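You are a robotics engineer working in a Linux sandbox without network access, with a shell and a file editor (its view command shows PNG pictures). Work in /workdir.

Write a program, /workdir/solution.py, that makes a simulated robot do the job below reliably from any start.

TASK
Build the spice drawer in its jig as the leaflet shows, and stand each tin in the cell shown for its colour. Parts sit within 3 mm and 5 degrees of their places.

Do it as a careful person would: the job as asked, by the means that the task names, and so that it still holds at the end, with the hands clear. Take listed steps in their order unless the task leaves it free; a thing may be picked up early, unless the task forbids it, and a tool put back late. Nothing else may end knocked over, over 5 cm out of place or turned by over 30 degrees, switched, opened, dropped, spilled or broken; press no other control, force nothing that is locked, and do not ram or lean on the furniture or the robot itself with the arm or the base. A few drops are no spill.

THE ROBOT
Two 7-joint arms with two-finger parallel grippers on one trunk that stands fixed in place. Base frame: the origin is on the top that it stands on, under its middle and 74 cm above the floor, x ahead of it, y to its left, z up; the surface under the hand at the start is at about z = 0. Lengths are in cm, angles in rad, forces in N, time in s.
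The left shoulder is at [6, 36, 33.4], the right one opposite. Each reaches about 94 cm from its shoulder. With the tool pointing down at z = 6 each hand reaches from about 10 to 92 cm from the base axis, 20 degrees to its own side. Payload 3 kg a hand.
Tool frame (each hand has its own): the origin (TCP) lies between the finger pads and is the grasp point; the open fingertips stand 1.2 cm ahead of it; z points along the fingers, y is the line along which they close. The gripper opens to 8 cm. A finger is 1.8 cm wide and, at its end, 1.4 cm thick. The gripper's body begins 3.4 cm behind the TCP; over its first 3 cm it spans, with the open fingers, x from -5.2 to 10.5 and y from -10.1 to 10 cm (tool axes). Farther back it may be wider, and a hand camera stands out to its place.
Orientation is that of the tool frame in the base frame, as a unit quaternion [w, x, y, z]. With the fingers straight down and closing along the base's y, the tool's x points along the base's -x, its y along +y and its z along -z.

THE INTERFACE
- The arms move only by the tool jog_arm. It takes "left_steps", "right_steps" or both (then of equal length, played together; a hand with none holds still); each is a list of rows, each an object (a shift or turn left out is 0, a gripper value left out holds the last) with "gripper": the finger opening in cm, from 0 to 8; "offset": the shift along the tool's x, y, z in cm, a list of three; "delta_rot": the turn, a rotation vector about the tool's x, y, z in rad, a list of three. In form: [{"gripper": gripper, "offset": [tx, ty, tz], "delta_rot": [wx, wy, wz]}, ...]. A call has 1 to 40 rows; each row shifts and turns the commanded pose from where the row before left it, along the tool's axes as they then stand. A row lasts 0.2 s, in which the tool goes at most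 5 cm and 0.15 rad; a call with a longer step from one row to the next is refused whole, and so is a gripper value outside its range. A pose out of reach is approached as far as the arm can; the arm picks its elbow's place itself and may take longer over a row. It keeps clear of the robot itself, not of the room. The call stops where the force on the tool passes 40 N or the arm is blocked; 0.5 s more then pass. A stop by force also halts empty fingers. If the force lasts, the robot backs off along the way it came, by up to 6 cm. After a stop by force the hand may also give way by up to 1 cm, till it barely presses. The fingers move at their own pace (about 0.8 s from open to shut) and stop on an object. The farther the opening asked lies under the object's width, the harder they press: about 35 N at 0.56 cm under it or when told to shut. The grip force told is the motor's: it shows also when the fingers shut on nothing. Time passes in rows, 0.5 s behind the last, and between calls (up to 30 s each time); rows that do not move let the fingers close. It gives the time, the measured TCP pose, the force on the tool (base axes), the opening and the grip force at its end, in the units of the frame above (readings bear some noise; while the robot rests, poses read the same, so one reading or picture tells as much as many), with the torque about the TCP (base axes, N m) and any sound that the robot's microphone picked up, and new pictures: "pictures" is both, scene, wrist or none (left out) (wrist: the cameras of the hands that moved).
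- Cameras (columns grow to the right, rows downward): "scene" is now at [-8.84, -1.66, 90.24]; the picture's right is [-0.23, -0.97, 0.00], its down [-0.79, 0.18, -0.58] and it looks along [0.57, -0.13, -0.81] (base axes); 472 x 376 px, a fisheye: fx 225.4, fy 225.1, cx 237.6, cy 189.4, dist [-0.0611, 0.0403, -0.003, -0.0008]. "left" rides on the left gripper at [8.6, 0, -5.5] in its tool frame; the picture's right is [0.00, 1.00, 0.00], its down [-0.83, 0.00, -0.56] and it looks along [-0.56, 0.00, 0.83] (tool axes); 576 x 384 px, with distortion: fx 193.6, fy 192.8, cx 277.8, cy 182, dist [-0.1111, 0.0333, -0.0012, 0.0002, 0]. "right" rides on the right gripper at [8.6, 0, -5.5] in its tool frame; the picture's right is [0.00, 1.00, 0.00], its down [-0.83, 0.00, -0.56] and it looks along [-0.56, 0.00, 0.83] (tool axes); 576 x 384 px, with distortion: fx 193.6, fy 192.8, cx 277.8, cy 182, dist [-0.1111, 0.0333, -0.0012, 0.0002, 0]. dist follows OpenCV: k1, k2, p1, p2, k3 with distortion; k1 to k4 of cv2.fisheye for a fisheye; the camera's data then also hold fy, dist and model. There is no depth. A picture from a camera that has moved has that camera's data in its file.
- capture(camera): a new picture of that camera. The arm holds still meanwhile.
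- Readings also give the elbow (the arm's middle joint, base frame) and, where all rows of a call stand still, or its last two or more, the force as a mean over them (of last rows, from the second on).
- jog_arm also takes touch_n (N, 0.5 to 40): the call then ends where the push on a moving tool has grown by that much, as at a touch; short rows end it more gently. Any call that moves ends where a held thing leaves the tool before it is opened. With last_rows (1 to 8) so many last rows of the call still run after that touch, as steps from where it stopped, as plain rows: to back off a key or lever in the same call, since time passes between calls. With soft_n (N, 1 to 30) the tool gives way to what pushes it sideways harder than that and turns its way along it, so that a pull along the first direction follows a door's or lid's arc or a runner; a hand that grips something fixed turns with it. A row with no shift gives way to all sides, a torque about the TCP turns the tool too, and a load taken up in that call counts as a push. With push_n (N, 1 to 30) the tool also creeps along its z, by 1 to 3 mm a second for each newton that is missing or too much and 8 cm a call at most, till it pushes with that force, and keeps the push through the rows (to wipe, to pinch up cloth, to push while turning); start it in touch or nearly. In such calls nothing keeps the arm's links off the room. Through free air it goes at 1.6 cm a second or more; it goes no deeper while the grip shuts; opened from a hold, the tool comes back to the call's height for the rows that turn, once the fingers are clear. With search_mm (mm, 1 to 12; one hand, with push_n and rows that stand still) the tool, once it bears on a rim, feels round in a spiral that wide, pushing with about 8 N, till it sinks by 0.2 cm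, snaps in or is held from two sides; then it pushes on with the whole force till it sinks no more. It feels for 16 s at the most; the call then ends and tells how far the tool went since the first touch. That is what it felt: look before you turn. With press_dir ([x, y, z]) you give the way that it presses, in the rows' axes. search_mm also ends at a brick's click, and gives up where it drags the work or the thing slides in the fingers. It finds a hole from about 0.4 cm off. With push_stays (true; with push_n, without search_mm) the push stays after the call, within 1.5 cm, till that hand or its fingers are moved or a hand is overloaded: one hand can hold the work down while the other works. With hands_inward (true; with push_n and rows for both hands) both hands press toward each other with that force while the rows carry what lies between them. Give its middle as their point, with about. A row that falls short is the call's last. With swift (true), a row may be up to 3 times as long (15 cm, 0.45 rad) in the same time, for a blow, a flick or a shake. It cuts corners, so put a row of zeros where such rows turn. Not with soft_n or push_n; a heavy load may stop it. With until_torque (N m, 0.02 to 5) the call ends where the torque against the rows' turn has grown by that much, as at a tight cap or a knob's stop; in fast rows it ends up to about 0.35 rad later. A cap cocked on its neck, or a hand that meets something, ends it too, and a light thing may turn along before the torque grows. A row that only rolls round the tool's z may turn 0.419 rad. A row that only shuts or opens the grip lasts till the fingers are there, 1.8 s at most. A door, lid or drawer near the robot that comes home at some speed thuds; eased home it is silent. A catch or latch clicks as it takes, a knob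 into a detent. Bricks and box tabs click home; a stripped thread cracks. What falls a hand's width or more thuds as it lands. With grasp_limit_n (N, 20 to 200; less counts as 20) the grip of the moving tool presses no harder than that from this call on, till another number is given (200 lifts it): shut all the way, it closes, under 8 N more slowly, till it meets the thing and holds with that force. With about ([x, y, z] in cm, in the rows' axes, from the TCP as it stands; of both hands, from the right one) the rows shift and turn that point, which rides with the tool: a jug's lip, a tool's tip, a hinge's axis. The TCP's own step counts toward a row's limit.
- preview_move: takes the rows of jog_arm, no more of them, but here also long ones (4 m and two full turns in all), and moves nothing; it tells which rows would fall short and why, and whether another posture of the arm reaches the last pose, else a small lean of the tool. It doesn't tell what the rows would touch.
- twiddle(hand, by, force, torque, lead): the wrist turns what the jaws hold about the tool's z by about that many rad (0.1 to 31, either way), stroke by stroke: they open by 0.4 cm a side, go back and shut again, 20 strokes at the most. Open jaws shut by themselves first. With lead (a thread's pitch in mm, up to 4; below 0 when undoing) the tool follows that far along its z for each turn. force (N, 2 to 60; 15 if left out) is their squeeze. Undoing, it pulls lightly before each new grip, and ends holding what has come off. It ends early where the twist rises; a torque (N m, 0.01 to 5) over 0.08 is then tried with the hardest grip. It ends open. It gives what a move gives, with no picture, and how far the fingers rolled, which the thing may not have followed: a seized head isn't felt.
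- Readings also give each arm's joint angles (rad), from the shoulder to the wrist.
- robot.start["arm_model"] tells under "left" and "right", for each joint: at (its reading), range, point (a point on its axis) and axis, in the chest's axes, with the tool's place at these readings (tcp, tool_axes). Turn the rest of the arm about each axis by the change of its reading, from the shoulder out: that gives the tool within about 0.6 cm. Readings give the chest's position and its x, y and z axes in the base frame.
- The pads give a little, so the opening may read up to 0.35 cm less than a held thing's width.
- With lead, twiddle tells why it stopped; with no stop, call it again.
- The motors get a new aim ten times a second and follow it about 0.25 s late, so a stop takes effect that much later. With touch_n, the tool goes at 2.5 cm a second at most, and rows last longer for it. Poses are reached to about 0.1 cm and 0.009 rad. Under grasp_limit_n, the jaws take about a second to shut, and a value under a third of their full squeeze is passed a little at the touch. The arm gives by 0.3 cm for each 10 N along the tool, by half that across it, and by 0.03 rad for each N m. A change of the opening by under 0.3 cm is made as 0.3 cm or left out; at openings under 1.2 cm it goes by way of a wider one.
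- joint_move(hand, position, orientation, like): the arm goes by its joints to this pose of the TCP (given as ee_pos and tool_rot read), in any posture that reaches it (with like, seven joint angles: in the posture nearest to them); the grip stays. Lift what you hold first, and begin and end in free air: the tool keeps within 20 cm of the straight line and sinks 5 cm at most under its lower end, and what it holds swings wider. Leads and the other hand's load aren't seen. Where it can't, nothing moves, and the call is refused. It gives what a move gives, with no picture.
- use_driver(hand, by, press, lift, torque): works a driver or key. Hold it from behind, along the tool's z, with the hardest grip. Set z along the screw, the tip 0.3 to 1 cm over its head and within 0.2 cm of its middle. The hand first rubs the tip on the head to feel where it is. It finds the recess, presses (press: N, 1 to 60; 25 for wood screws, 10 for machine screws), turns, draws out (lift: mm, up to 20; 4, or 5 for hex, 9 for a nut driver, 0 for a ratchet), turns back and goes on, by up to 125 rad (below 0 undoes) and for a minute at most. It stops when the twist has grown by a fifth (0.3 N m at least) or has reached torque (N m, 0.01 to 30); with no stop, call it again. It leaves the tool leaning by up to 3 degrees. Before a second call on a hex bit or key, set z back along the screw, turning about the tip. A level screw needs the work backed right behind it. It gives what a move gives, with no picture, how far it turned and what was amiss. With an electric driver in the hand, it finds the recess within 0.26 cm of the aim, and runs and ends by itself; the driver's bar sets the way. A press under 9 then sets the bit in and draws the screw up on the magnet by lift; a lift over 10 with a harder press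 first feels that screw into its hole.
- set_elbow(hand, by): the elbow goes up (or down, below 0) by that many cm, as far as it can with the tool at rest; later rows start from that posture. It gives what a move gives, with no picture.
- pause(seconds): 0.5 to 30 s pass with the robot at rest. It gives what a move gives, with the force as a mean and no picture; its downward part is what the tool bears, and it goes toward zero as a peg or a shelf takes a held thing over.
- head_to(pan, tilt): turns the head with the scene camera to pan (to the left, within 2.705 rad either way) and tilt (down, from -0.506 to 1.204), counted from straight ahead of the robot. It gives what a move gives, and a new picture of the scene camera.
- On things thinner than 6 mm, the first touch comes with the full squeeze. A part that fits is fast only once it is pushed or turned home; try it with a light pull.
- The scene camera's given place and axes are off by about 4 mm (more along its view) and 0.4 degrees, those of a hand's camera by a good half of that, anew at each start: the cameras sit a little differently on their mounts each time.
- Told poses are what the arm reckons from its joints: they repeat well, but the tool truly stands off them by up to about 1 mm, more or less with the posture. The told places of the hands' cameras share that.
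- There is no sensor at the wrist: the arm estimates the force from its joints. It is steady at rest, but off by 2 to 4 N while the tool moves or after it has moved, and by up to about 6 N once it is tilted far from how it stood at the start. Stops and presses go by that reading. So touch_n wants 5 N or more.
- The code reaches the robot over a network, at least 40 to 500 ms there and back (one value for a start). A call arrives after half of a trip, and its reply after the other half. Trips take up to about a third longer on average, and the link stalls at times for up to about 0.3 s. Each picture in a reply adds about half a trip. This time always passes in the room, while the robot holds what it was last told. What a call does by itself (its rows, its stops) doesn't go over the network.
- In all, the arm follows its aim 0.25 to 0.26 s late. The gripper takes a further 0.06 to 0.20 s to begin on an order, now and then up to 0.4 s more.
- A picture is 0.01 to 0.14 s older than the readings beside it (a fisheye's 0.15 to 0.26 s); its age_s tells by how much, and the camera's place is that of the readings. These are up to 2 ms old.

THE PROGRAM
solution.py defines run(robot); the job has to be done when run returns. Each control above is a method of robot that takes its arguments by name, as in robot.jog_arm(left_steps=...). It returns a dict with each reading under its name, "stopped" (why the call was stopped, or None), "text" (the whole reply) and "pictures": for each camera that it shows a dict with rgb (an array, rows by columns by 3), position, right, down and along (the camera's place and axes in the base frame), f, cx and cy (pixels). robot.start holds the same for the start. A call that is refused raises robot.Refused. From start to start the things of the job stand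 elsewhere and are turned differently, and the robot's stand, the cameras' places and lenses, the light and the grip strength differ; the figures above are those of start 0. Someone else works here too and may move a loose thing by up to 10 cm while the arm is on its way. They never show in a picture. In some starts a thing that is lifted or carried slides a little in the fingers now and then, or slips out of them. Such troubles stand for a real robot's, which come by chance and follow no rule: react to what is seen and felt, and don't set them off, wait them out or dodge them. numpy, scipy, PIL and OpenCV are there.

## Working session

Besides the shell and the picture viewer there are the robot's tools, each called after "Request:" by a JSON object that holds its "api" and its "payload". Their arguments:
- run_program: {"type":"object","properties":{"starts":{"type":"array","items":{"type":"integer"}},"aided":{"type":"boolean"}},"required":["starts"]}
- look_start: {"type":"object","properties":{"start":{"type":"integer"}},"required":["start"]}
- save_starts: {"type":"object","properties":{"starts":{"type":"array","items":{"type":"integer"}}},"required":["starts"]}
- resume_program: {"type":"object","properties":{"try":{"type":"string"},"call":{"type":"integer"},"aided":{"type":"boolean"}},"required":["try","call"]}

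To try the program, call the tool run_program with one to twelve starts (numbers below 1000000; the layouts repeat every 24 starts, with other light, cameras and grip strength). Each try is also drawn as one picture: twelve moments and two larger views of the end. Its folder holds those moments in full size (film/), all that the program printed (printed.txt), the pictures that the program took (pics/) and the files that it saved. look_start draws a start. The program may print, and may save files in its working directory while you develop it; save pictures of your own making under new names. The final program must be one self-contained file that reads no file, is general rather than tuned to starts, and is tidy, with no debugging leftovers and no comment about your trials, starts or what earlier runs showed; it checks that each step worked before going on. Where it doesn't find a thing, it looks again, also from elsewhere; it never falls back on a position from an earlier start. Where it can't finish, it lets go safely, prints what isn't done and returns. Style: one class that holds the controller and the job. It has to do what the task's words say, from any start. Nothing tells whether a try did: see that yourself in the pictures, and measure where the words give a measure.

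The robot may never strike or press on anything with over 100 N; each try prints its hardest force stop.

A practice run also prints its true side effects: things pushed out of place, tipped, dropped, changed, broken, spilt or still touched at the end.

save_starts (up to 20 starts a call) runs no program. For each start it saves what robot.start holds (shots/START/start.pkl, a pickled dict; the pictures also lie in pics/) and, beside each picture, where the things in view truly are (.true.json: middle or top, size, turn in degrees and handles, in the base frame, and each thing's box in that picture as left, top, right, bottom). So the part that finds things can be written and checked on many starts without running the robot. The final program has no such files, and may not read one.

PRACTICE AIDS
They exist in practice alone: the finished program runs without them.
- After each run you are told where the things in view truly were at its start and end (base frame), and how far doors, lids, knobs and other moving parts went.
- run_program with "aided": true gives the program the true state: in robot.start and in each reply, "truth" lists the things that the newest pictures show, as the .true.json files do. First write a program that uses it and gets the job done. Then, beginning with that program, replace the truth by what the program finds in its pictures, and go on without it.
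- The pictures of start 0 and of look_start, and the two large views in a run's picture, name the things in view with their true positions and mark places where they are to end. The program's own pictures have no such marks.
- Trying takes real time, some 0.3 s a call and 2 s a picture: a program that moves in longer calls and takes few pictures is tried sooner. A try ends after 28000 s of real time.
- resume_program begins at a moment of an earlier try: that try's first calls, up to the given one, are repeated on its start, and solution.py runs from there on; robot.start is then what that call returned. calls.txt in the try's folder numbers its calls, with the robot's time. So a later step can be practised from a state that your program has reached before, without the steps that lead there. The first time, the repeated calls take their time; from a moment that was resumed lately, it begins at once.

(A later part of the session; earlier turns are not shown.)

```bash
cd /workdir && cat src/f_fallen.py src/f_grips.py
```

```text
# ---------------------------------------------------------------- finding a thing that has fallen

CHART_STEP, CHART_HALF = 0.15, 27
LIKELY, FAIR, SURE = 0.3, 0.44, 0.56


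def shades(colours):
    """Colours as two ratios and a brightness, scaled to about what tells them apart."""
    r, g, b = np.moveaxis(np.log(colours + 6), -1, 0)
    return np.stack([(r - g) / 0.025, (g - b) / 0.03, (r + g + b) / 1.2], -1)


def make_chart(view, centre):
    """A view as cast on the table: for each ray its shade, the known body that it meets (or -1), and how high up."""
    eye, steps = eye_of(view), span(CHART_HALF, CHART_STEP)
    middle = eye + (centre - eye) * eye[2] / (eye[2] - centre[2])
    points, size = grid(middle[0] + steps, middle[1] + steps, [0]), (len(steps), len(steps))
    pixels, depths = project(view, points), np.array([meets(body, eye, points) for body in view.screens])
    tops = np.where(in_picture(view, pixels), eye[2] * (1 - depths.min(0).clip(0, 1)), eye[2])
    return Record(eye=eye, corner=points[0, :2], tops=maximum_filter(tops.reshape(size), 3, mode='constant', cval=eye[2]),
                  bodies=np.where(depths.min(0) < 1, depths.argmin(0), -1).reshape(size),
                  shades=shades(sample(cv2.GaussianBlur(view.rgb, (0, 0), 0.7), pixels)).reshape(*size, 3))


def shades_of(bodies, charts):
    return np.concatenate([c.shades[~maximum_filter(~np.isin(c.bodies, bodies), 3) & (c.tops < 15)] for c in charts])


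def density(known, asked):
    """How common each asked shade is among the known ones."""
    bins = [np.round(s + (40, 40, 0)).astype(int).clip(0, (99, 99, 15)) for s in (known, asked)]
    counts = np.zeros((100, 100, 16))
    np.add.at(counts, tuple(bins[0].T), 1 / len(known))
    return gaussian_filter(counts, 1.0)[tuple(np.moveaxis(bins[1], -1, 0))]


def weigh_charts(charts, own, alike):
    """Note for each ray how much its shade speaks for a thing with these shades rather than for the known scene.

    Known bodies that look alike, and patches too broad for the thing, don't speak for it."""
    bodies, open_, seen = (np.array([part(c) for c in charts]) for part in
                           (lambda c: c.bodies, lambda c: c.tops < 15, lambda c: c.shades))
    like, odds, fitting = np.isin(bodies, alike), -np.ones(bodies.shape), density(own, seen) + 1e-6
    for caution in (0.5, 2, 3):
        usual = caution * density(seen[open_ & ~like & (gaussian_filter(odds, (0, 2, 2)) < 0.2)], seen)
        odds = (fitting - usual) / (fitting + usual)
        like |= np.isin(bodies, [k for k in np.unique(bodies[open_])
                                 if k >= 0 and np.mean(odds[open_ & (bodies == k)] > 0) > 0.3])
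    odds = np.where(maximum_filter(like, (1, 5, 5)), odds.clip(None, 0.05), odds)
    odds -= (gaussian_filter(np.where(open_, odds, -1), (0, 25, 25)) + 0.3).clip(0) * 1.5 * (odds > 0) * odds
    for chart, part in zip(charts, np.float32(odds)):
        chart.odds = part


def lattice(count):
    """Points spread evenly over a square about zero, no two in line."""
    k = np.arange(count) + 0.5
    return np.c_[k / count, k * 0.618 % 1] - 0.5


def board_skin(board):
    """Patches of a board's surface about its middle, in opposite pairs: midpoint, way to either patch, area."""
    length, count = 2 * board.half, int(board.half) + 10
    (u, v), (s, t) = lattice(2 * count).T, lattice(count).T
    mids = np.r_[np.c_[u * length, 0 * u, v * board.height], np.c_[s * length, t * board.thick, 0 * s]]
    ways = np.repeat([(0, board.thick / 2, 0), (0, 0, board.height / 2)], (2 * count, count), 0)
    return mids, ways, np.repeat([board.height / 2, board.thick], (2 * count, count)) * length / count


def tin_skin():
    parts = []
    for radius, low, high, count in ((TIN_RADIUS, 0, 4.8, 40), (CAP_RADIUS, 4.8, TIN_TOP, 20)):
        u, v = (lattice(count) + 0.5).T
        parts.append((np.outer(low + u * (high - low), (0, 0, 1)), ring(radius, 0, np.pi * v),
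                      np.full(count, np.pi * radius * (high - low) / count)))
    u, v = (lattice(24) + 0.5).T
    half = np.where(TIN_RADIUS * np.sqrt(u) < CAP_RADIUS, TIN_TOP, 4.8) / 2
    parts.append((ring(TIN_RADIUS * np.sqrt(u), half, 2 * np.pi * v), np.outer(half, (0, 0, 1)),
                  np.full(24, np.pi * TIN_RADIUS ** 2 / 24)))
    mids, ways, areas = map(np.concatenate, zip(*parts))
    return mids - (0, 0, TIN_TOP / 2), ways, areas


def cover_scores(charts, skin, places, turns):
    """For each pose of a thing how much of the rays that it would cover speaks for it, less what speaks against."""
    mids, ways, areas = (np.float32(part) for part in skin)
    turns = np.float32(turns.as_matrix().transpose(1, 0, 2))
    mids, ways = turns @ mids.T + np.float32(places.T[..., None]), turns @ ways.T
    areas, scores = areas / np.linalg.norm(skin[1], axis=1).astype(np.float32), 0
    for chart in charts:
        eye = np.float32(chart.eye)[:, None, None]
        facing = ((eye - mids) * ways).sum(0)
        points = mids + np.sign(facing) * ways
        gain = eye[2] / (eye[2] - points[2].clip(None, 14))
        i, j = ((eye[:2] + (points[:2] - eye[:2]) * gain - np.float32(chart.corner)[:, None, None]) / CHART_STEP
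                + 0.5).astype(np.int32).clip(0, len(chart.tops) - 1)
        shown = chart.odds[i, j] * (points[2] > chart.tops[i, j] - 0.3)
        scores += (shown * np.abs(facing) * gain ** 3) @ areas / chart.eye[2]
    return scores / len(charts)


def make_solids(frames, centre, step=0.2):
    """A test of whether points lie in one of these bodies or under the table, or too high for a thing at rest."""
    axes = [centre[0] + span(26, step), centre[1] + span(26, step), np.arange(-0.3, 14.6, step)]
    points = grid(*axes)
    full = (points[:, 2] < 0) | (points[:, 2] > 14.3)
    for frame in frames:
        local = carry(inverse(world(frame)), points)
        near = np.flatnonzero(within(local, bounds(frame.shape.blocks.transpose(0, 2, 1).reshape(-1, 3))[None]))
        full[near] |= within(local[near], frame.shape.blocks)
    full = full.reshape([len(axis) for axis in axes])
    return lambda p: full[tuple(np.moveaxis(((p - points[0]) / step + 0.5).astype(int).clip(0, np.array(full.shape) - 1), -1, 0))]


def climb(merit, places, turns, size, rounds=((3000, 1.0), (1200, 0.7), (500, 0.4), (200, 0.2), (100, 0.1))):
    """Improve the best of many poses by ever smaller random steps. Gives them, the best first."""
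    random = np.random.default_rng(0)
    merits = np.concatenate([merit(places[k:k + 2000], turns[k:k + 2000]) for k in range(0, len(places), 2000)])
    for count, step in rounds:
        best = np.argsort(-merits)[:count * 10]
        cells = np.unique(places[best] // 4, axis=0, return_inverse=True)[1].ravel()
        crowded = np.concatenate([np.flatnonzero(cells == cell)[count // 6:] for cell in np.unique(cells)])
        best = np.delete(best, crowded)[:count]
        places, turns, merits = places[best], turns[best], merits[best]
        for _ in range(round(16 / step ** 0.7)):
            shift, turn = random.normal(0, step, (2, *places.shape)) * (random.random((2, *places.shape)) < 0.5)
            new_places, new_turns = places + turns.apply(shift * size[0]), turns * Rotation.from_rotvec(turn * size[1])
            new_merits = merit(new_places, new_turns)
            better = new_merits > merits
            places, merits = np.where(better[:, None], new_places, places), np.maximum(merits, new_merits)
            turns = Rotation.from_quat(np.where(better[:, None], new_turns.as_quat(), turns.as_quat()))
    return [pose(places[k], turns[k].as_rotvec()) for k in np.argsort(-merits)]


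def likely_poses(charts, skin, solid, lost, swing, count=150000):
    """Distinct poses of a thing's middle that suit the charts, sought about the one in which it was lost; and the
    measure by which they are judged."""
    random, half = np.random.default_rng(0), (np.abs(skin[0]) + np.abs(skin[1])).max(0)
    core = np.r_[skin[0] + 0.6 * skin[1], skin[0] - 0.6 * skin[1]][::3]

    def merit(places, turns, weight=0.12):
        clashes = solid(core @ turns.as_matrix().transpose(0, 2, 1) + places[:, None]).mean(1)
        return cover_scores(charts, skin, places, turns) * np.exp(-weight * places[:, 2]) - clashes * skin[2].sum()

    places = np.c_[random.laplace(lost[:2, 3], 4, (count, 2)), random.uniform(0.5, 9, count)]
    angles = random.laplace((yaw_of(lost), 0, 0), (swing, 1.5 / half[0], 1.5), (count, 3))
    steps, found = np.array([0.5 + half / 10, 1 / np.maximum(half[[1, 2, 0]], half[[2, 0, 1]])]), []
    for T in climb(merit, places, Rotation.from_euler('ZYX', angles), steps):
        if all(apart(T, other)[0] > 0.6 or abs(T[:3, 2] @ other[:3, 2]) < 0.97 for other in found):
            found.append(T)
    return found[:6], lambda T: merit(T[None, :3, 3], Rotation.from_matrix(T[None, :3, :3]), 0)[0] / skin[2].sum()


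def middle_of(thing):
    return pose((0, 0, thing.height / 2))


def toppled_poses(views, board, home, solid):
    """For a board that has fallen in line with that pose, the poses of its middle in which its edges show best."""
    core = carry(middle_of(board), board_skin(board)[0] * 0.85)
    offsets, found = grid([0], span(5, 0.15), np.arange(-2.5, 1.6, 0.15), [0], [0], [0]), []
    for roll in span(1.5, 0.25):
        handle = make_frame(home)
        body = make_frame(middle_of(board) @ pose(turn=(roll, 0, 0)) @ inverse(middle_of(board)), handle, shape=board.shape)
        free = solid(carry(world(body), core) + offsets[:, None, :3] @ home[:3, :3].T).mean(1) < 0.02
        for view in views:
            view.bodies = [body]
        if free.any():
            found.append((search(views, body, offsets[free], 1.0, handle), world(body) @ middle_of(board)))
    return [T for _, T in sorted(found, key=lambda entry: -entry[0])[:4]]


def match_tin(views, tin, T):
    """The pose of a tin whose middle lies about as T, with its cap to the side at which the edges show best."""
    tried = []
    for turn in (0, np.pi):
        middle = make_frame(T @ pose(turn=(turn, 0, 0)), play=make_play((0.3, 0.3, 0.3, 0.15, 0.15, 0)))
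        for reach in (4, 2):
            for view in views:
                view.bodies = [facing(view, make_frame(inverse(middle_of(tin)), middle), FALLEN_TIN)]
            fit(views, [middle.play], (reach, reach))
        tried.append((edge_merit(views), world(middle)))
    return max(tried, key=lambda entry: entry[0])


def match_board(views, board, T):
    """The pose of a board whose middle lies about as T, the way round in which its ends and notches show best."""
    middle = make_frame(T, play=make_play((0, 0.3, 0.3, 0.2, 0.03, 0.03)))
    whole, ends = (make_frame(inverse(middle_of(board)), middle, shape=s) for s in (board.shape, crosswise(board.shape)))
    for reach in (2, 1.2):
        for view in views:
            view.bodies = [whole]
        fit(views, [middle.play])
        rebase(middle, (0.2, 0.2, 0.2, 0.05, 0.02, 0.02))
        for view in views:
            view.bodies = [ends]
        tried = []
        for middle.local in [middle.local @ pose(turn=turn) for turn in np.pi * np.eye(4, 3)]:
            shown = search(views, ends, grid(span(reach, 0.1), [0], [0], [0], [0], [0]), 1.0, middle)
            tried.append((shown - 2.5 * apart(middle.local, board.lost)[1], middle.local))
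        middle.local = max(tried, key=lambda entry: entry[0])[1]
    for view in views:
        view.bodies = [whole]
    fit(views, [middle.play])
    return edge_merit(views), world(middle)


def best_match(views, thing, centre, wooden, homes):
    """The likeliest pose of a lost thing around a place, and how sure it is: sure enough from SURE on.

    Its colour suggests poses, and its edges decide. The homes are poses into which it may well have fallen."""
    charts, screens = [make_chart(view, centre) for view in views], views[0].screens
    if thing.shape is TIN:
        own = np.concatenate([shades(thing.colours) * (k, k, 1) + (0, 0, d) for k in (0.85, 1, 1.15) for d in (-1, 0, 1)])
        alike, skin, swing, match = [], tin_skin(), 3.0, match_tin
    else:
        alike = [k for k, body in enumerate(screens) if any(body is wood for wood in wooden)]
        own = shades_of(alike, charts)
        if len(own) < 3000:
            own = np.r_[own, shades_of(alike, [make_chart(view, world(wooden[0])[:3, 3]) for view in views])]
        skin, swing, match = board_skin(thing), 0.4, match_board
    if len(own) < 100:
        return thing.lost, 0.0
    weigh_charts(charts, own, alike)
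    solid = make_solids(screens, centre)
    guesses, cover = likely_poses(charts, skin, solid, pose(centre, (0, 0, yaw_of(thing.lost))), swing)
    for home in (T for T in homes if np.linalg.norm(T[:3, 3] - centre) < 15):
        guesses += [home @ middle_of(thing), *toppled_poses(views, thing, home, solid)]
    tried = [match(views, thing, T) for T in guesses]
    jolts = np.random.default_rng(0).normal(0, (0.3, 0.3, 0.3, 0.25, 0.1 * swing, 0.02), (6, 6))
    for jolt in jolts:
        best = max(tried, key=lambda entry: entry[0] + cover(entry[1]))[1]
        tried.append(match(views, thing, best @ pose(jolt[:3], jolt[3:])))
    edges, T = max(tried, key=lambda entry: entry[0] + cover(entry[1]))
    return T @ inverse(middle_of(thing)), edges + min(cover(T), 0.1)


# ---------------------------------------------------------------- ways to hold things

def cap_hold(lean):
    """A way to take a tin by its cap, to stand it up, with the fingers leaning so far off its axis: the tool's pose on
    the tin, its pose over a spot as it sets the tin down, and the width between the fingers."""
    local = downward((0, 0, 5.4 + 1.2 * np.cos(lean) + 0.9 * np.sin(abs(lean))), 0, lean)
    return Record(local=local, rest=local, width=2 * CAP_RADIUS, stands=True, passes=False)


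def body_hold(local, pitch, width, passes=False, short=0.6):
    """The same for a way to take a lying tin with the fingertips, that far short of its axis: to pass it to the other
    hand if that has room at its cap, else to lay it down elsewhere."""
    back = pose((0, 0, -short))
    return Record(local=local @ back, rest=downward((0, 0, TIN_RADIUS), 0, pitch) @ back, width=width, stands=False,
                  passes=passes)


def side_hold(side, pitch, z, passes=False):
    return body_hold(downward((0, 0, z), 0, pitch + side * np.pi / 2), pitch, 2 * TIN_RADIUS, passes)


CAP_HOLDS = [cap_hold(lean) for lean in (0, -0.3, 0.3, -0.55, 0.55, -0.8, 0.8, -1.05, -1.25)]
PASS_HOLDS = [side_hold(1, *hold, True) for hold in ((0, 2.8), (0, 1.5), (0.3, 3), (0.3, 1.5), (-0.3, 1.5))]
LAY_HOLDS = [side_hold(side, pitch, z) for pitch, z, side in product((0, -0.35, 0.3, -0.7), (3, 1.5), (-1, 1))]
LAY_HOLDS += [body_hold(pose((0, 0, TIN_TOP / 2), (side * np.pi / 2, 0, 0)), 0, TIN_TOP, short=short)
              for short, side in product((0.6, 1.4, 2.1), (1, -1))]


def raised(T, by):
    """A tool pose moved up as steeply as it can be without moving along the line on which the fingers close."""
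    up = np.eye(3)[2] - T[2, 1] * T[:3, 1]
    return shifted(T, by * up / np.linalg.norm(up))


def grips_about(hand, axis, local, cloud, opening, gap, most):
    """The poses, turned about an axis, in which the hand has room and no more than that strain; the easiest first."""
    cloud, room = cloud[np.linalg.norm(cloud - axis[:3, 3], axis=1) < 36], hand_room(opening)
    grips = [axis @ pose(turn=(0, 0, turn)) @ local for turn in np.arange(36) * np.pi / 18]
    grips = [T for T in grips if abs(T[2, 1]) < 0.3 and T[2, 2] < -0.3 and strain(hand, T) < most]
    grips.sort(key=lambda T: strain(hand, T) + abs(T[2, 1]) + T[2, 2])
    return (T for T in grips if all(clearance(cloud, room, raised(T, up)) > gap for up in (0, 2, 5, 10)))


def end_hold(board):
    """The pose on a board of the hand that takes it by its end, to turn it upright."""
    return downward((board.half - 1.4, 0, board.height / 2), np.pi, np.pi / 2)


def board_holds(board):
    """Ways to take a board from each of its four sides: the tool's pose on it before and after the closing fingers
    have twisted it straight, its width, their opening, and how much can go wrong."""
    for side in range(4):
        width, extent = (board.height, board.thick) if side % 2 else (board.thick, board.height)
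        depths = (extent + 0.6, extent - 0.08, extent - 0.25) if side % 2 else (1.8, 1.3, 0.8)
        for twist, pitch, (rank, depth), slack in product(span(0.45 if side % 2 else 0.9, 0.15), (0, 0.2, -0.3, -0.6),
                                                          enumerate(depths), (1.4, 0.7)):
            pinched = min(depth, extent)
            seat = middle_of(board) @ pose(turn=(side * np.pi / 2, 0, 0)) @ pose((0, 0, (extent - pinched) / 2))
            tool = downward((0, 0, pinched / 2 - depth + 1.2 * np.cos(pitch) + 0.9 * np.sin(abs(pitch))), 0, pitch)
            yield Record(before=seat @ pose(turn=(twist, 0, 0)) @ tool, after=seat @ tool, width=width, from_top=not side,
                         opening=width / np.cos(twist) + (2 * depth - pinched) * np.tan(abs(twist)) + slack,
                         risk=(side > 0) + abs(twist) + 2 * twist ** 2 + abs(pitch) + 0.3 * rank + 0.6 / slack)


def board_grips(hand, board, T, cloud):
    """The grips in which the hand has room for a board that lies as T, the surest first. The fingertips may just
    touch down. A grip that isn't from the board's top leaves room for the other hand at its end."""
    options = []
    for twin, hold in product(board.twins, board_holds(board)):
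        grip = T @ twin @ hold.before
        if grip[2, 2] < -0.6 and abs(grip[2, 1]) < 0.6:
            for along in span(board.half - 1.8, 1.2):
                moved = shifted(grip, along * (T @ twin)[:3, 0])
                options.append((hold.risk + abs(along) / 8, strain(hand, moved), moved, hold, along))
    cloud, own = cloud[np.linalg.norm(cloud - T[:3, 3], axis=1) < 45], carry(T, surface(board.shape.blocks, 0.7))
    other_hand = surface(np.array([[(2, 20), (-10.5, 10.5), (-10.5, 10.5)]]), 2) + (board.half, 0, board.height / 2)
    for _, strained, grip, hold, along in sorted(options, key=lambda option: option[0] + option[1]):
        room, after = hand_room(hold.opening), shifted(hold.after, (along, 0, 0))
        if (strained < 1.15 and all(clearance(cloud, room, raised(grip, up)) > 0.1 for up in (0.2, 1.5, 4, 9))
                and clearance(cloud, room[:3], grip) > 0.25 and gap_to(own, room, grip) > 0.05
                and all(gap_to(cloud, hand_room(hold.width + 0.3), shifted(grip, by * T[:3, 0])) for by in (-0.7, 0.7))
                and (hold.from_top or gap_to(other_hand, room, after) > 0.7)):
            yield Record(pose=grip, held=inverse(after), width=hold.width, opening=hold.opening)


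def strokes(T, cloud):
    """The strokes by which fingers on top of a tin that lies as T can draw it aside, each with the pose that the tin
    gets; the most freeing first. Along its axis it slides with the fingers, across it rolls half as far."""
    def clashes(S):
        x, y, z = carry(inverse(S), cloud).T
        return np.sum((np.hypot(x, y) < np.where(z < 4.8, TIN_RADIUS, CAP_RADIUS) - 0.3) & (z > 0.2) & (z < TIN_TOP - 0.2))

    axis, walls, found = T[:3, 2] * (1, 1, 0), cKDTree(cloud[cloud[:, 2] > T[2, 3]]), []
    for along, across in product((-5, -2.5, 0, 2.5, 5), (-2.5, 0, 2.5)):
        slide, roll = along * axis, across * np.cross((0, 0, 1), axis)
        way = [shifted(T, (slide + roll) * part) for part in (0.3, 0.6, 1)]
        if (along or across) and max(map(clashes, way)) <= clashes(T) and way[-1][0, 3] > 2:
            found.append((walls.query(carry(way[-1], TIN_SURFACE))[0].mean(), slide + 2 * roll, way[-1]))
    return [(stroke, S) for _, stroke, S in sorted(found, key=lambda entry: -entry[0])]


def pokes(hands, tip, stroke, cloud):
    """The hands and poses in which shut fingers have room to reach that point, and for a stroke from there."""
    for pitch, hand in product((0, -0.35, 0.35, -0.7), hands):
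        local = downward((0, 0, 1.2 * np.cos(pitch) + 0.9 * np.sin(abs(pitch))), 0, pitch)
        for first in islice(grips_about(hand, pose(tip), local, cloud, 0, 0.15, 0.9), 12):
            if all(clearance(cloud, hand_room(0), shifted(first, stroke * part)) > 0.15 for part in (0.3, 0.6, 1)):
                yield hand, first


def pushes(hand, board, T, cloud, home):
    """The poses and strokes by which shut fingers can push a board that lies as T to where the hand can take it, and
    not much farther from a point. The shortest first."""
    def clashes(by):
        return within(carry(inverse(shifted(T, by)), cloud), board.shape.blocks + (0.15, -0.15)).sum()

    own = carry(T, surface(board.shape.blocks, 0.7))
    for length, bearing in product((1.5, 3.5, 6.5, 10.5), yaw_of(T) + np.arange(4) * np.pi / 2):
        way = np.array([np.cos(bearing), np.sin(bearing), 0])
        rear, by = own[own @ way < (own @ way).min() + 0.3].mean(0), length * way
        if (max(clashes(by * part) for part in (0.3, 0.6, 1)) <= 1.2 * clashes(0 * by) + 2
                and np.linalg.norm(T[:3, 3] + by - home) < np.linalg.norm(T[:3, 3] - home) + 3
                and any(board_grips(hand, board, shifted(T, 0.9 * by), cloud))):
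            for behind, down in product((2, 1.3), (0.7, 0.35, 0.1)):
                stroke = by + (behind - 1) * way
                for _, first in pokes([hand], rear - behind * way - (0, 0, down), stroke, cloud):
                    if all(gap_to(own, hand_room(0), raised(first, up)) > 0.15 for up in (0, 2, 5)):
                        yield first, stroke
```

```bash
cd /workdir && cat src/g_job.py
```

```text
# ---------------------------------------------------------------- the job

SEATED = (0.04, 0.04, 0.02, 0.004, 0.001, 0.002)
RACKED = (0.3, 0.1, 0.03, 0.02, 0, 0.003)
HELD = (0.12, 0.01, 0.1, 0.001, 0.002, 0.001)
NUDGES = [(0, 0), (0, 0), (0.08, 0), (-0.08, 0), (0, 0.08), (0, -0.08)]
ROOMY, TIGHT = Record(slack=1.8, gap=0.5), Record(slack=0.8, gap=0.1)
HANDOVER = downward((40, 5, 27), 1.9, np.pi / 2)
LOOKOUTS = [(0, 0), (-6, 5), (0, -20), (0, 20), (-18, 0), (14, 0), (-14, -30), (10, -38)]
MOST_STEPS = 20


class Job:
    """The controller and the job. A step that goes wrong raises RuntimeError, and leaves noted what is where."""

    def __init__(self, robot):
        self.robot, self.now = robot, robot.start
        self.left, self.right = self.hands = [make_hand(robot.start, name) for name in ('left', 'right')]
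        self.jig, self.page, self.discs, self.fixtures = None, None, None, []
        self.boards = make_boards()
        self.tins = [make_tin(f'tin for cell {k + 1}', cell) for k, cell in enumerate(CELLS)]

    # ------------------------------------------------------------ what is where

    def tool(self, hand):
        w, *axis = self.now[hand.name + '_tool_rot']
        return pose(self.now[hand.name + '_ee_pos'], Rotation.from_quat([*axis, w]).as_rotvec())

    def width(self, hand):
        return self.now[hand.name + '_width']

    def joints(self, hand):
        return self.now[hand.name + '_joint angles']

    def holder(self, thing):
        return next((hand for hand in self.hands if hand.load is thing), None)

    def pose_of(self, thing):
        hand = self.holder(thing)
        return self.tool(hand) @ relative(thing.frame) if hand else world(thing.frame)

    def put(self, thing, frame, hand=None):
        """Note where a thing is now: in the room, or in that hand."""
        if self.holder(thing):
            self.holder(thing).load = None
        if hand:
            hand.load = thing
        thing.frame = frame

    def lose(self, thing, why):
        thing.lost, thing.done, thing.astray = self.pose_of(thing), False, True
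        self.put(thing, None)
        raise RuntimeError(f'the {thing.name} {why}')

    def scenery(self, *spared):
        """The frames of all that is known to stand about."""
        spared += (self.left.load, self.right.load)
        frames = [thing.frame for thing in self.boards + self.tins if not any(thing is other for other in spared)]
        return [frame for frame in [self.jig, self.page, *self.fixtures, *frames] if frame]

    def built(self):
        return [self.jig] + [board.frame for board in self.boards if board.done]

    def obstacles(self, *spared, spacing=1.5):
        """Points on the robot's trunk and on the scenery; the leaflet gets a wider berth."""
        clouds = [surface(np.reshape(MAST, (-1, 3, 2))), column((0, 0, 0), (-4, 0, 40), 4)]
        clouds += [column((6, y, 0), (6, y, 33), 7) for y in (-36, 36)]
        for frame in self.scenery(*spared):
            blocks = frame.shape.blocks + np.multiply((-0.6, 0.6), spacing * (frame is self.page))
            clouds.append(carry(world(frame), TIN_SURFACE if frame.shape is TIN else surface(blocks, spacing)))
        return np.concatenate(clouds)

    def room(self, hand):
        """The boxes that a hand and its load fill."""
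        room = hand_room(self.width(hand))
        if hand.load:
            (start, end), ys, zs = bounds(surface(hand.load.shape.blocks, 99))
            cuts = np.linspace(start, end, int((end - start) / 6) + 2)
            room = np.r_[room, [bounds(carry(relative(hand.load.frame), grid(xs, ys, zs))) for xs in zip(cuts, cuts[1:])]]
        return room

    # ------------------------------------------------------------ moving

    def jog(self, hand, rows, **options):
        """Play the rows as far as the arm reaches. Tells whether nothing stopped it."""
        hand.parked = False
        for first in range(0, len(rows), 40):
            self.now = self.robot.jog_arm(**{hand.name + '_steps': rows[first:first + 40]}, **options)
            for each in self.hands:
                if each.load and (self.width(each) < 0.3 or each is hand and 'left the tool' in str(self.now['stopped'])):
                    self.lose(each.load, 'has slipped out of the fingers')
            if self.now['stopped'] or 'out of reach' in self.now['text']:
                break
        return not self.now['stopped']

    def move(self, hand, *poses, step=4.5, **options):
        return self.jog(hand, rows_through([self.tool(hand), *poses], step), **options)

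    def slide(self, hand, by, step=2.0, **options):
        return self.move(hand, shifted(self.tool(hand), by), step=step, **options)

    def to_height(self, hand, z, step=2.0, **options):
        return self.slide(hand, (0, 0, z - self.tool(hand)[2, 3]), step, **options)

    def grip(self, hand, opening):
        self.jog(hand, [{'gripper': float(min(opening, 8))}])
        return self.width(hand)

    def release(self, hand, opening, lift=5):
        self.grip(hand, opening)
        self.move(hand, raised(self.tool(hand), lift), step=1.5)

    def let_go(self, hand):
        """Lower what a hand holds till it rests on something, and leave it there."""
        self.to_height(hand, 2, 0.3, touch_n=8)
        hand.load.lost = self.pose_of(hand.load)
        self.put(hand.load, None)
        self.release(hand, self.width(hand) + 1.5, 8)

    def can_follow(self, hand, poses, slack):
        """Whether the arm reaches the last of these poses, misses no more than a few high ones by that slack, and
        keeps its wrist off the leaflet and the drawer."""
        poses = [self.tool(hand)] + poses[::-(len(poses) // 41 + 1)][::-1]
        for frame, blocks, berth in ((self.page, PAGE.blocks, 14), (self.jig, FULL_DRAWER.blocks, 12.5)):
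            gaps = [gap_to(carry(T, [WRIST]), blocks, world(frame)) if frame else berth for T in poses]
            if min(gaps) < min(berth, gaps[0] - 0.5):
                return False
        try:
            text = self.robot.preview_move(**{hand.name + '_steps': rows_through(poses, 400, 7)})['text']
        except self.robot.Refused:
            return False
        miss = re.search(r'fall short: row ([\d, ]+).*?short by ([\d.]+) cm', text)
        if miss and float(miss[2]) < slack:
            rows = [int(row) for row in miss[1].split(',')]
            return len(rows) < 2.5 * slack and all(poses[row][2, 3] > 13 for row in rows) and rows[-1] < len(poses) - 2
        return 'fall short' not in text

    def other(self, hand):
        return self.right if hand is self.left else self.left

    def leads(self, hand, room, cloud):
        """How a way may begin: at once; from an awkward pose by going back the way that the hand came; and where the
        hand cannot rise, by levelling it or by a step outward."""
        tool = self.tool(hand)
        yield []
        if strain(hand, tool) > 0.4 or abs(self.joints(hand)[4]) > 1.6:
            back = list(takewhile(lambda T: clearance(cloud, room, T) > 0.1, hand.trail[::-1]))
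            yield from (back[:len(back) * k // 3] for k in (1, 2) if len(back) > 5)
        if tool[2, 3] < 14 and not self.can_follow(hand, [shifted(tool, (0, 0, z)) for z in (3, 6, 9)], 1):
            stop = polar(hand, tool)
            steps = [from_polar(hand, *stop + by) for by in ((0, 0, 1, 0, 0, -stop[5]), (3, 0, 4, 0, 0, 0))]
            yield from ([T] for T in steps if clearance(cloud, room, T) > 0.1)

    def way_to(self, hand, goal, height=CRUISE, tries=12, then=(), slack=1.2):
        """A clear way to the goal that the arm can follow, and from which it can go on to more poses. Or None."""
        room, cloud, other = self.room(hand), self.obstacles(), self.other(hand)
        if other.load:
            cloud = np.r_[cloud, carry(self.tool(other), surface(self.room(other)))]
        for lead in self.leads(hand, room, cloud):
            for way in islice(ways(hand, lead[-1] if lead else self.tool(hand), goal, room, cloud, height), tries):
                if self.can_follow(hand, [*lead, *way, *then], slack):
                    return lead + way
        return None

    def make_room_for(self, hand):
        other = self.other(hand)
        if self.jig and not other.parked and not other.load:
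            self.park(other)

    def pursue(self, hand, way):
        """Go along a way; where the arm falls short of a pose, on with the next ones. Tells whether it got there."""
        hand.trail, rest = [], way
        while rest:
            if not self.move(hand, *rest):
                raise RuntimeError(f'the {hand.name} arm was stopped on its way')
            misses = np.array([apart(self.tool(hand), T) for T in rest]) / (0.3, 0.02)
            arrived = misses[-1].max() < 1 or len(rest) == 1
            rest = [] if arrived else rest[misses.sum(1).argmin() + 2:] or rest[-1:]
        hand.trail = way
        return misses[-1].max() < 1.8

    def follow(self, hand, way):
        if not way:
            raise RuntimeError(f'the {hand.name} hand finds no way')
        if not self.pursue(hand, way):
            raise RuntimeError(f'the {hand.name} hand does not get to its goal')

    def travel(self, hand, goal, height=CRUISE):
        self.make_room_for(hand)
        self.follow(hand, self.way_to(hand, goal, height))

    def unwind(self, hand, goal):
        """Raise a hand well over everything, if need be with its wrist straightened, and bring it to a goal by the
        arm's joints, in its first posture."""
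        room, cloud = self.room(hand), self.obstacles()
        self.move(hand, *next(ways(hand, self.tool(hand), goal, room, cloud, goal[2, 3]), []))
        stop = polar(hand, self.tool(hand))
        if stop[2] < 25:
            rise = sweep(hand, [stop, np.r_[stop[:2], 30, 0, 1.0, 0]])
            self.move(hand, *takewhile(lambda T: clearance(cloud, room, T) > 0.5, rise))
        if self.tool(hand)[2, 3] < 25:
            raise RuntimeError(f'the {hand.name} hand cannot get away')
        turn = np.roll(Rotation.from_matrix(goal[:3, :3]).as_quat(), 1)
        self.now = self.robot.joint_move(hand=hand.name, position=goal[:3, 3].tolist(), orientation=turn.tolist(),
                                         like=hand.posture)
        hand.trail = []
        if self.now['stopped']:
            raise RuntimeError(f'the {hand.name} arm was stopped on its way')

    def park(self, hand):
        """Move a hand out to its own side, with the upper arm untwisted."""
        if hand.parked:
            return
        goal, height = downward((30, 62 * hand.side, 35), 0.5 * hand.side), CRUISE if self.page else 33
        way = self.way_to(hand, goal, height) or self.way_to(hand, goal, height, slack=8)
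        arrived = way and self.pursue(hand, way)
        if not arrived or abs(self.joints(hand)[0] - self.joints(hand)[2]) > 1.6:
            self.unwind(hand, shifted(goal, (0, 0, 7)))
        hand.parked = True

    def approach(self, hand, thing, grip, opening):
        """Bring the open hand over a grip that wasn't tried on the thing yet. Tells whether it got there."""
        if any(each is hand and np.all(np.less(apart(grip, T), (0.5, 0.1))) for each, T in thing.tried):
            return False
        thing.tried.append((hand, grip))
        self.make_room_for(hand)
        way = self.way_to(hand, raised(grip, 5), tries=2, then=[grip])
        if way:
            self.grip(hand, opening)
            self.follow(hand, way)
        return bool(way)

    def clasp(self, hand, thing, grip, width, before=None):
        """Feel down into a grip and shut the fingers. If they don't find the thing there, back off; it is lost."""
        opening, start = self.width(hand), self.tool(hand)
        before = raised(grip, 2.3) if before is None else before
        if self.move(hand, before, step=0.5, touch_n=10):
            self.move(hand, grip, step=0.5, touch_n=10)
        if apart(self.tool(hand), grip)[0] < 0.4 and abs(self.grip(hand, 0) - width) < 0.35:
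            if apart(self.tool(hand), grip)[0] < 0.7:
                return
        self.grip(hand, opening)
        self.move(hand, shifted(self.tool(hand), (before - grip)[:3, 3]), start, step=1)
        if self.holder(thing):
            raise RuntimeError(f'the {hand.name} hand does not get hold of the {thing.name}')
        self.lose(thing, 'is not between the fingers')

    def take(self, hand, thing, grip, width, held, before=None):
        """Clasp a thing that is to sit in the hand like that, and note how it does."""
        self.clasp(hand, thing, grip, width, before)
        short = (inverse(self.tool(hand)) @ grip)[:3, 3] * (1, 0, 1)
        self.put(thing, make_frame(shifted(held, short), shape=thing.shape), hand)

    # ------------------------------------------------------------ looking

    def look(self, hand, error=ARM_JITTER):
        picture = self.robot.capture(camera=hand.name)['pictures'][hand.name]
        tool = make_frame(told_pose(picture) @ inverse(hand.told), play=make_play(error),
                          shape=gripper_shape(max(self.width(hand), 0.1)))
        return make_view(picture, make_frame(hand.mount.local, tool, hand.mount.play), tool)

    def look_from(self, hand, goal, height=CRUISE):
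        self.travel(hand, goal, height)
        return self.look(hand, ARM_ERROR)

    def look_around(self, point):
        """Views down on a place from four sides, by the hand that gets there more easily."""
        def goals(hand):
            radius, bearing = polar(hand, pose(point))[:2]
            radius = radius.clip(29, 62)
            return [from_polar(hand, radius + out, bearing + across / radius, 21, -across / 40, pitch)
                    for out, across, pitch in ((1.8, -11, -0.1), (1.8, 4, -0.1), (11, 11, -0.6), (11, -4, -0.6))]

        hand = min(self.hands, key=lambda h: sum(strain(h, T) for T in goals(h)) + 0.3 * h.parked
                   + abs(polar(h, pose(point))[0] - 45) / 20)
        self.make_room_for(hand)
        self.grip(hand, 0)
        views = []
        for goal in goals(hand):
            options = (self.way_to(hand, shifted(goal, by), 21, 3) for by in ((0, 0, 0), (-3, 0, 7), (-9, 0, 2)))
            if way := next(filter(None, options), None):
                self.follow(hand, way)
                views.append(self.look(hand, ARM_ERROR))
        return views

    def stage(self, views, bodies, tin_shape=TIN):
        """Have the views match these bodies; the rest of the scenery only hides them."""
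        screens = [frame for frame in self.scenery() if not any(frame is body for body in bodies)]
        for view in views:
            view.bodies = [facing(view, body, tin_shape) if body.shape is TIN else body for body in bodies]
            view.screens = screens + ([view.tool] if view.tool else [])

    def at_jig(self, x, y, z, yaw=0.0, pitch=0.0):
        return downward((*carry(world(self.jig), (x, y, 0))[:2], z), yaw_of(world(self.jig)) + yaw, pitch)

    def miss_tins(self, views, point):
        """Note as lost the loose tins around a point that no longer show where they were."""
        for tin in self.tins:
            if tin.frame and not (tin.done or self.holder(tin)) and np.linalg.norm(world(tin.frame)[:2, 3] - point) < 16:
                self.stage(views, [tin.frame])
                if match_tin(views, tin, world(tin.frame) @ middle_of(tin))[0] < 0.25:
                    tin.lost, tin.frame = world(tin.frame), None

    def match_around(self, thing, point):
        """The likeliest pose of a lost thing around a point on the table, and how sure it is."""
        views, front = self.look_around((*point, 0)), make_frame(pose(), self.jig, shape=FRONT)
        if len(views) < 2:
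            return thing.lost, 0.0
        self.miss_tins(views, point)
        self.stage(views, [])
        for view in views:
            view.screens = [front, make_frame(pose(), shape=TRUNK)] + view.screens
        wooden = [front] + [board.frame for board in self.boards if board.frame]
        homes = [] if thing.shape is TIN else [thing.lane, world(self.jig) @ thing.seated]
        return best_match(views, thing, np.r_[point, 3], wooden, homes)

    def locate(self, thing):
        """Look for a lost thing where it was lost, and then farther off. A far or doubtful find gets a closer look."""
        matches = []
        for offset in LOOKOUTS:
            point = thing.lost[:2, 3] + offset
            T, merit = self.match_around(thing, point)
            middle = (T @ middle_of(thing))[:2, 3]
            if merit > LIKELY and np.linalg.norm(middle - point) > (9 if merit > SURE else 3):
                closer, again = self.match_around(thing, middle)
                agrees = np.linalg.norm((closer @ middle_of(thing))[:2, 3] - middle) < 2
                if again > (min(SURE, merit) if agrees else 0):
                    T, merit = closer, again
            matches.append((T, merit))
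            if merit > SURE:
                break
        else:
            thing.steps += MOST_STEPS // 3
        T, merit = max(matches, key=lambda match: match[1])
        if merit < FAIR:
            raise RuntimeError(f'the {thing.name} is not found')
        self.put(thing, make_frame(tidied(T) if thing.shape is TIN else T, shape=thing.shape))

    # ------------------------------------------------------------ the survey

    def overview(self, aside):
        """Views of the whole table: by the head, with both arms out of its way, and by the hands from high up."""
        self.park(self.right)
        self.park(self.left)
        picture = self.robot.capture(camera='scene')['pictures']['scene']
        views = [make_view(picture, make_frame(told_pose(picture), play=make_play((0.4, 0.4, 0.5, 0.005, 0.005, 0.005))))]
        for hand, places in ((self.right, [(38, -48), (56, -42), (54, -12), (33, -15)]), (self.left, [(33, 10)])):
            self.park(self.other(hand))
            self.grip(hand, 0)
            views += [self.look_from(hand, downward((x - abs(aside) / 3, y + aside, 33), 0, -0.44), 33) for x, y in places]
        return views

    def find_jig(self, views):
        jig = make_frame(pose((30, 5, 0)), play=make_play((1, 1, 0, 0, 0, 0.05)), shape=DRAWER)
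        views = [views[0], *views[-2:]]
        self.jig, self.page, self.fixtures = None, None, []
        for board in self.boards:
            board.frame = None
        self.stage(views, [jig])
        search(views, jig, grid(span(14, 0.6), span(35, 0.6), [0], [0], [0], span(0.18, 0.06)), 1.6)
        search(views[1:], jig, grid(span(2, 0.25), span(2, 0.25), [0], [0], [0], span(0.06, 0.02)))
        fit(views[1:], [jig.play])
        if found_share(jig) < 0.45:
            raise RuntimeError('the jig is not found')
        rebase(jig)
        self.jig, self.fixtures = jig, [make_frame(pose(), jig, shape=shape) for shape in (RACK, FITTINGS)]
        for board in self.boards:
            self.rack(board, board.racked[0, 3])

    def find_leaflet(self, views):
        foot = make_frame(world(self.jig) @ pose((25, 0, 0)), play=make_play((1, 1, 0, 0, 0, 0.05)))
        self.page = make_frame(pose(turn=(0, PAGE_LEAN, 0)), foot, make_play((0, 0, 0.3, 0, 0.02, 0)), PAGE)
        self.stage(views, [self.page])
        search(views, self.page, grid(span(6, 0.5), span(6, 0.5), [0], [0], [0], span(0.15, 0.025)), 2, foot)
        fit(views, [foot.play, self.page.play], (8, 6, 4, 3, 2))
        if found_share(self.page) < 0.4:
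            raise RuntimeError('the leaflet is not found')

    def read_leaflet(self, views):
        foot = self.page.parent
        close = self.look_from(self.left, downward(carry(world(foot), (-6, -11, 15)), yaw_of(world(foot)), 0.26))
        self.stage(views + [close], [self.page])
        fit(views + [close], [foot.play, self.page.play])
        self.discs = disc_colours(close, self.page)

    def calibrate(self, views):
        """Find how the cameras sit on their mounts from how the drawer looks from several sides."""
        close = []
        for hand, places in ((self.right, [(10, -14, 14, 0.3), (9, -6, 14, 1.57), (12, -8, 20, 0.9, -0.17)]),
                             (self.left, [(10, -14, 14), (9, -2, 14, 0.87), (14, 0, 22, 0, -0.17), (9, 6, 14, -1.57)])):
            self.grip(hand, 8)
            goals = [self.at_jig(*place) for place in places]
            close += [self.look_from(hand, goal) for goal in goals if strain(hand, goal) < 0.9]
        wrists = views[1:] + close
        self.stage(views + close, [self.jig])
        for view in close:
            rebase(self.jig)
            supposed = self.jig.local
            search([view], self.jig, grid(span(0.7, 0.1), span(0.7, 0.1), span(0.4, 0.1), [0], [0], [0]), 1.0)
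            view.tool.play.off[:3] = (supposed - self.jig.local)[:3, 3] @ view.tool.local[:3, :3]
            self.jig.local = supposed
        mounts = [self.left.mount, self.right.mount]
        fit(wrists, [frame.play for frame in [self.jig] + mounts + [view.tool for view in wrists]], (4, 3, 3, 2))
        if found_share(self.jig) < 0.5:
            raise RuntimeError('the drawer does not look as it should')
        fit(views[:1], [views[0].camera.play])
        rebase(self.jig, (0.15, 0.15, 0.07, 0.002, 0.002, 0.004))
        for hand in self.hands:
            hand.mount = make_frame(relative(hand.mount), play=make_play((0.08, 0.04, 0.04, 0.0015, 0.0015, 0.0015)))

    def find_tins(self, views):
        """Find the tins, and tell by their colours which is which."""
        self.stage(views, [])
        feet, scores = tin_map(views, np.arange(-6, 76, 0.4), np.arange(-68, 40, 0.4))
        for frame, taken in ((self.jig, [(-4, 22, -19, 19, -1, 1), (-8, 23, 19, 46, -1, 1)]),
                             (self.page.parent, [(-1, 18, -22, 22, -1, 1)]),
                             (make_frame(pose()), [(-9, 8, -7, 7, -1, 1)] + mirrored((-9, 13, 27, 45, -1, 1)))):
            scores[within(carry(inverse(world(frame)), feet), np.reshape(taken, (-1, 3, 2)))] = 0
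        guesses = peaks(feet, scores, len(self.tins) + 2)
        frames = [make_frame(pose(foot), play=make_play((0.5, 0.5, 0, 0, 0, 0)), shape=TIN) for foot, _ in guesses]
        self.stage(views[1:], frames)
        fit(views[1:], [frame.play for frame in frames])
        merits = [score + found_share(*[v.bodies[k] for v in views[1:]]) / 2 for k, (_, score) in enumerate(guesses)]
        frames = [frames[k] for k in np.argsort(merits)[::-1][:len(self.tins)] if merits[k] > 0.55]
        if len(frames) < len(self.tins):
            raise RuntimeError('not all tins are found')
        self.stage(views, frames)
        seen, shown = tints([[tin_colour(view, frame) for frame in frames] for view in views]), tints([self.discs])
        if np.isnan(seen).any():
            raise RuntimeError('not all tins show their colour')
        for tin, choice in zip(self.tins, linear_sum_assignment(((shown[:, None] - seen) ** 2).sum(-1))[1]):
            tin.frame = frames[choice]
            for view in views[1:]:
                note_colours(view, tin)

    def survey(self, aside):
        views = self.overview(aside)
        self.find_jig(views)
        self.find_leaflet(views)
        self.calibrate(views)
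        self.read_leaflet(views)
        self.find_tins(views)
```

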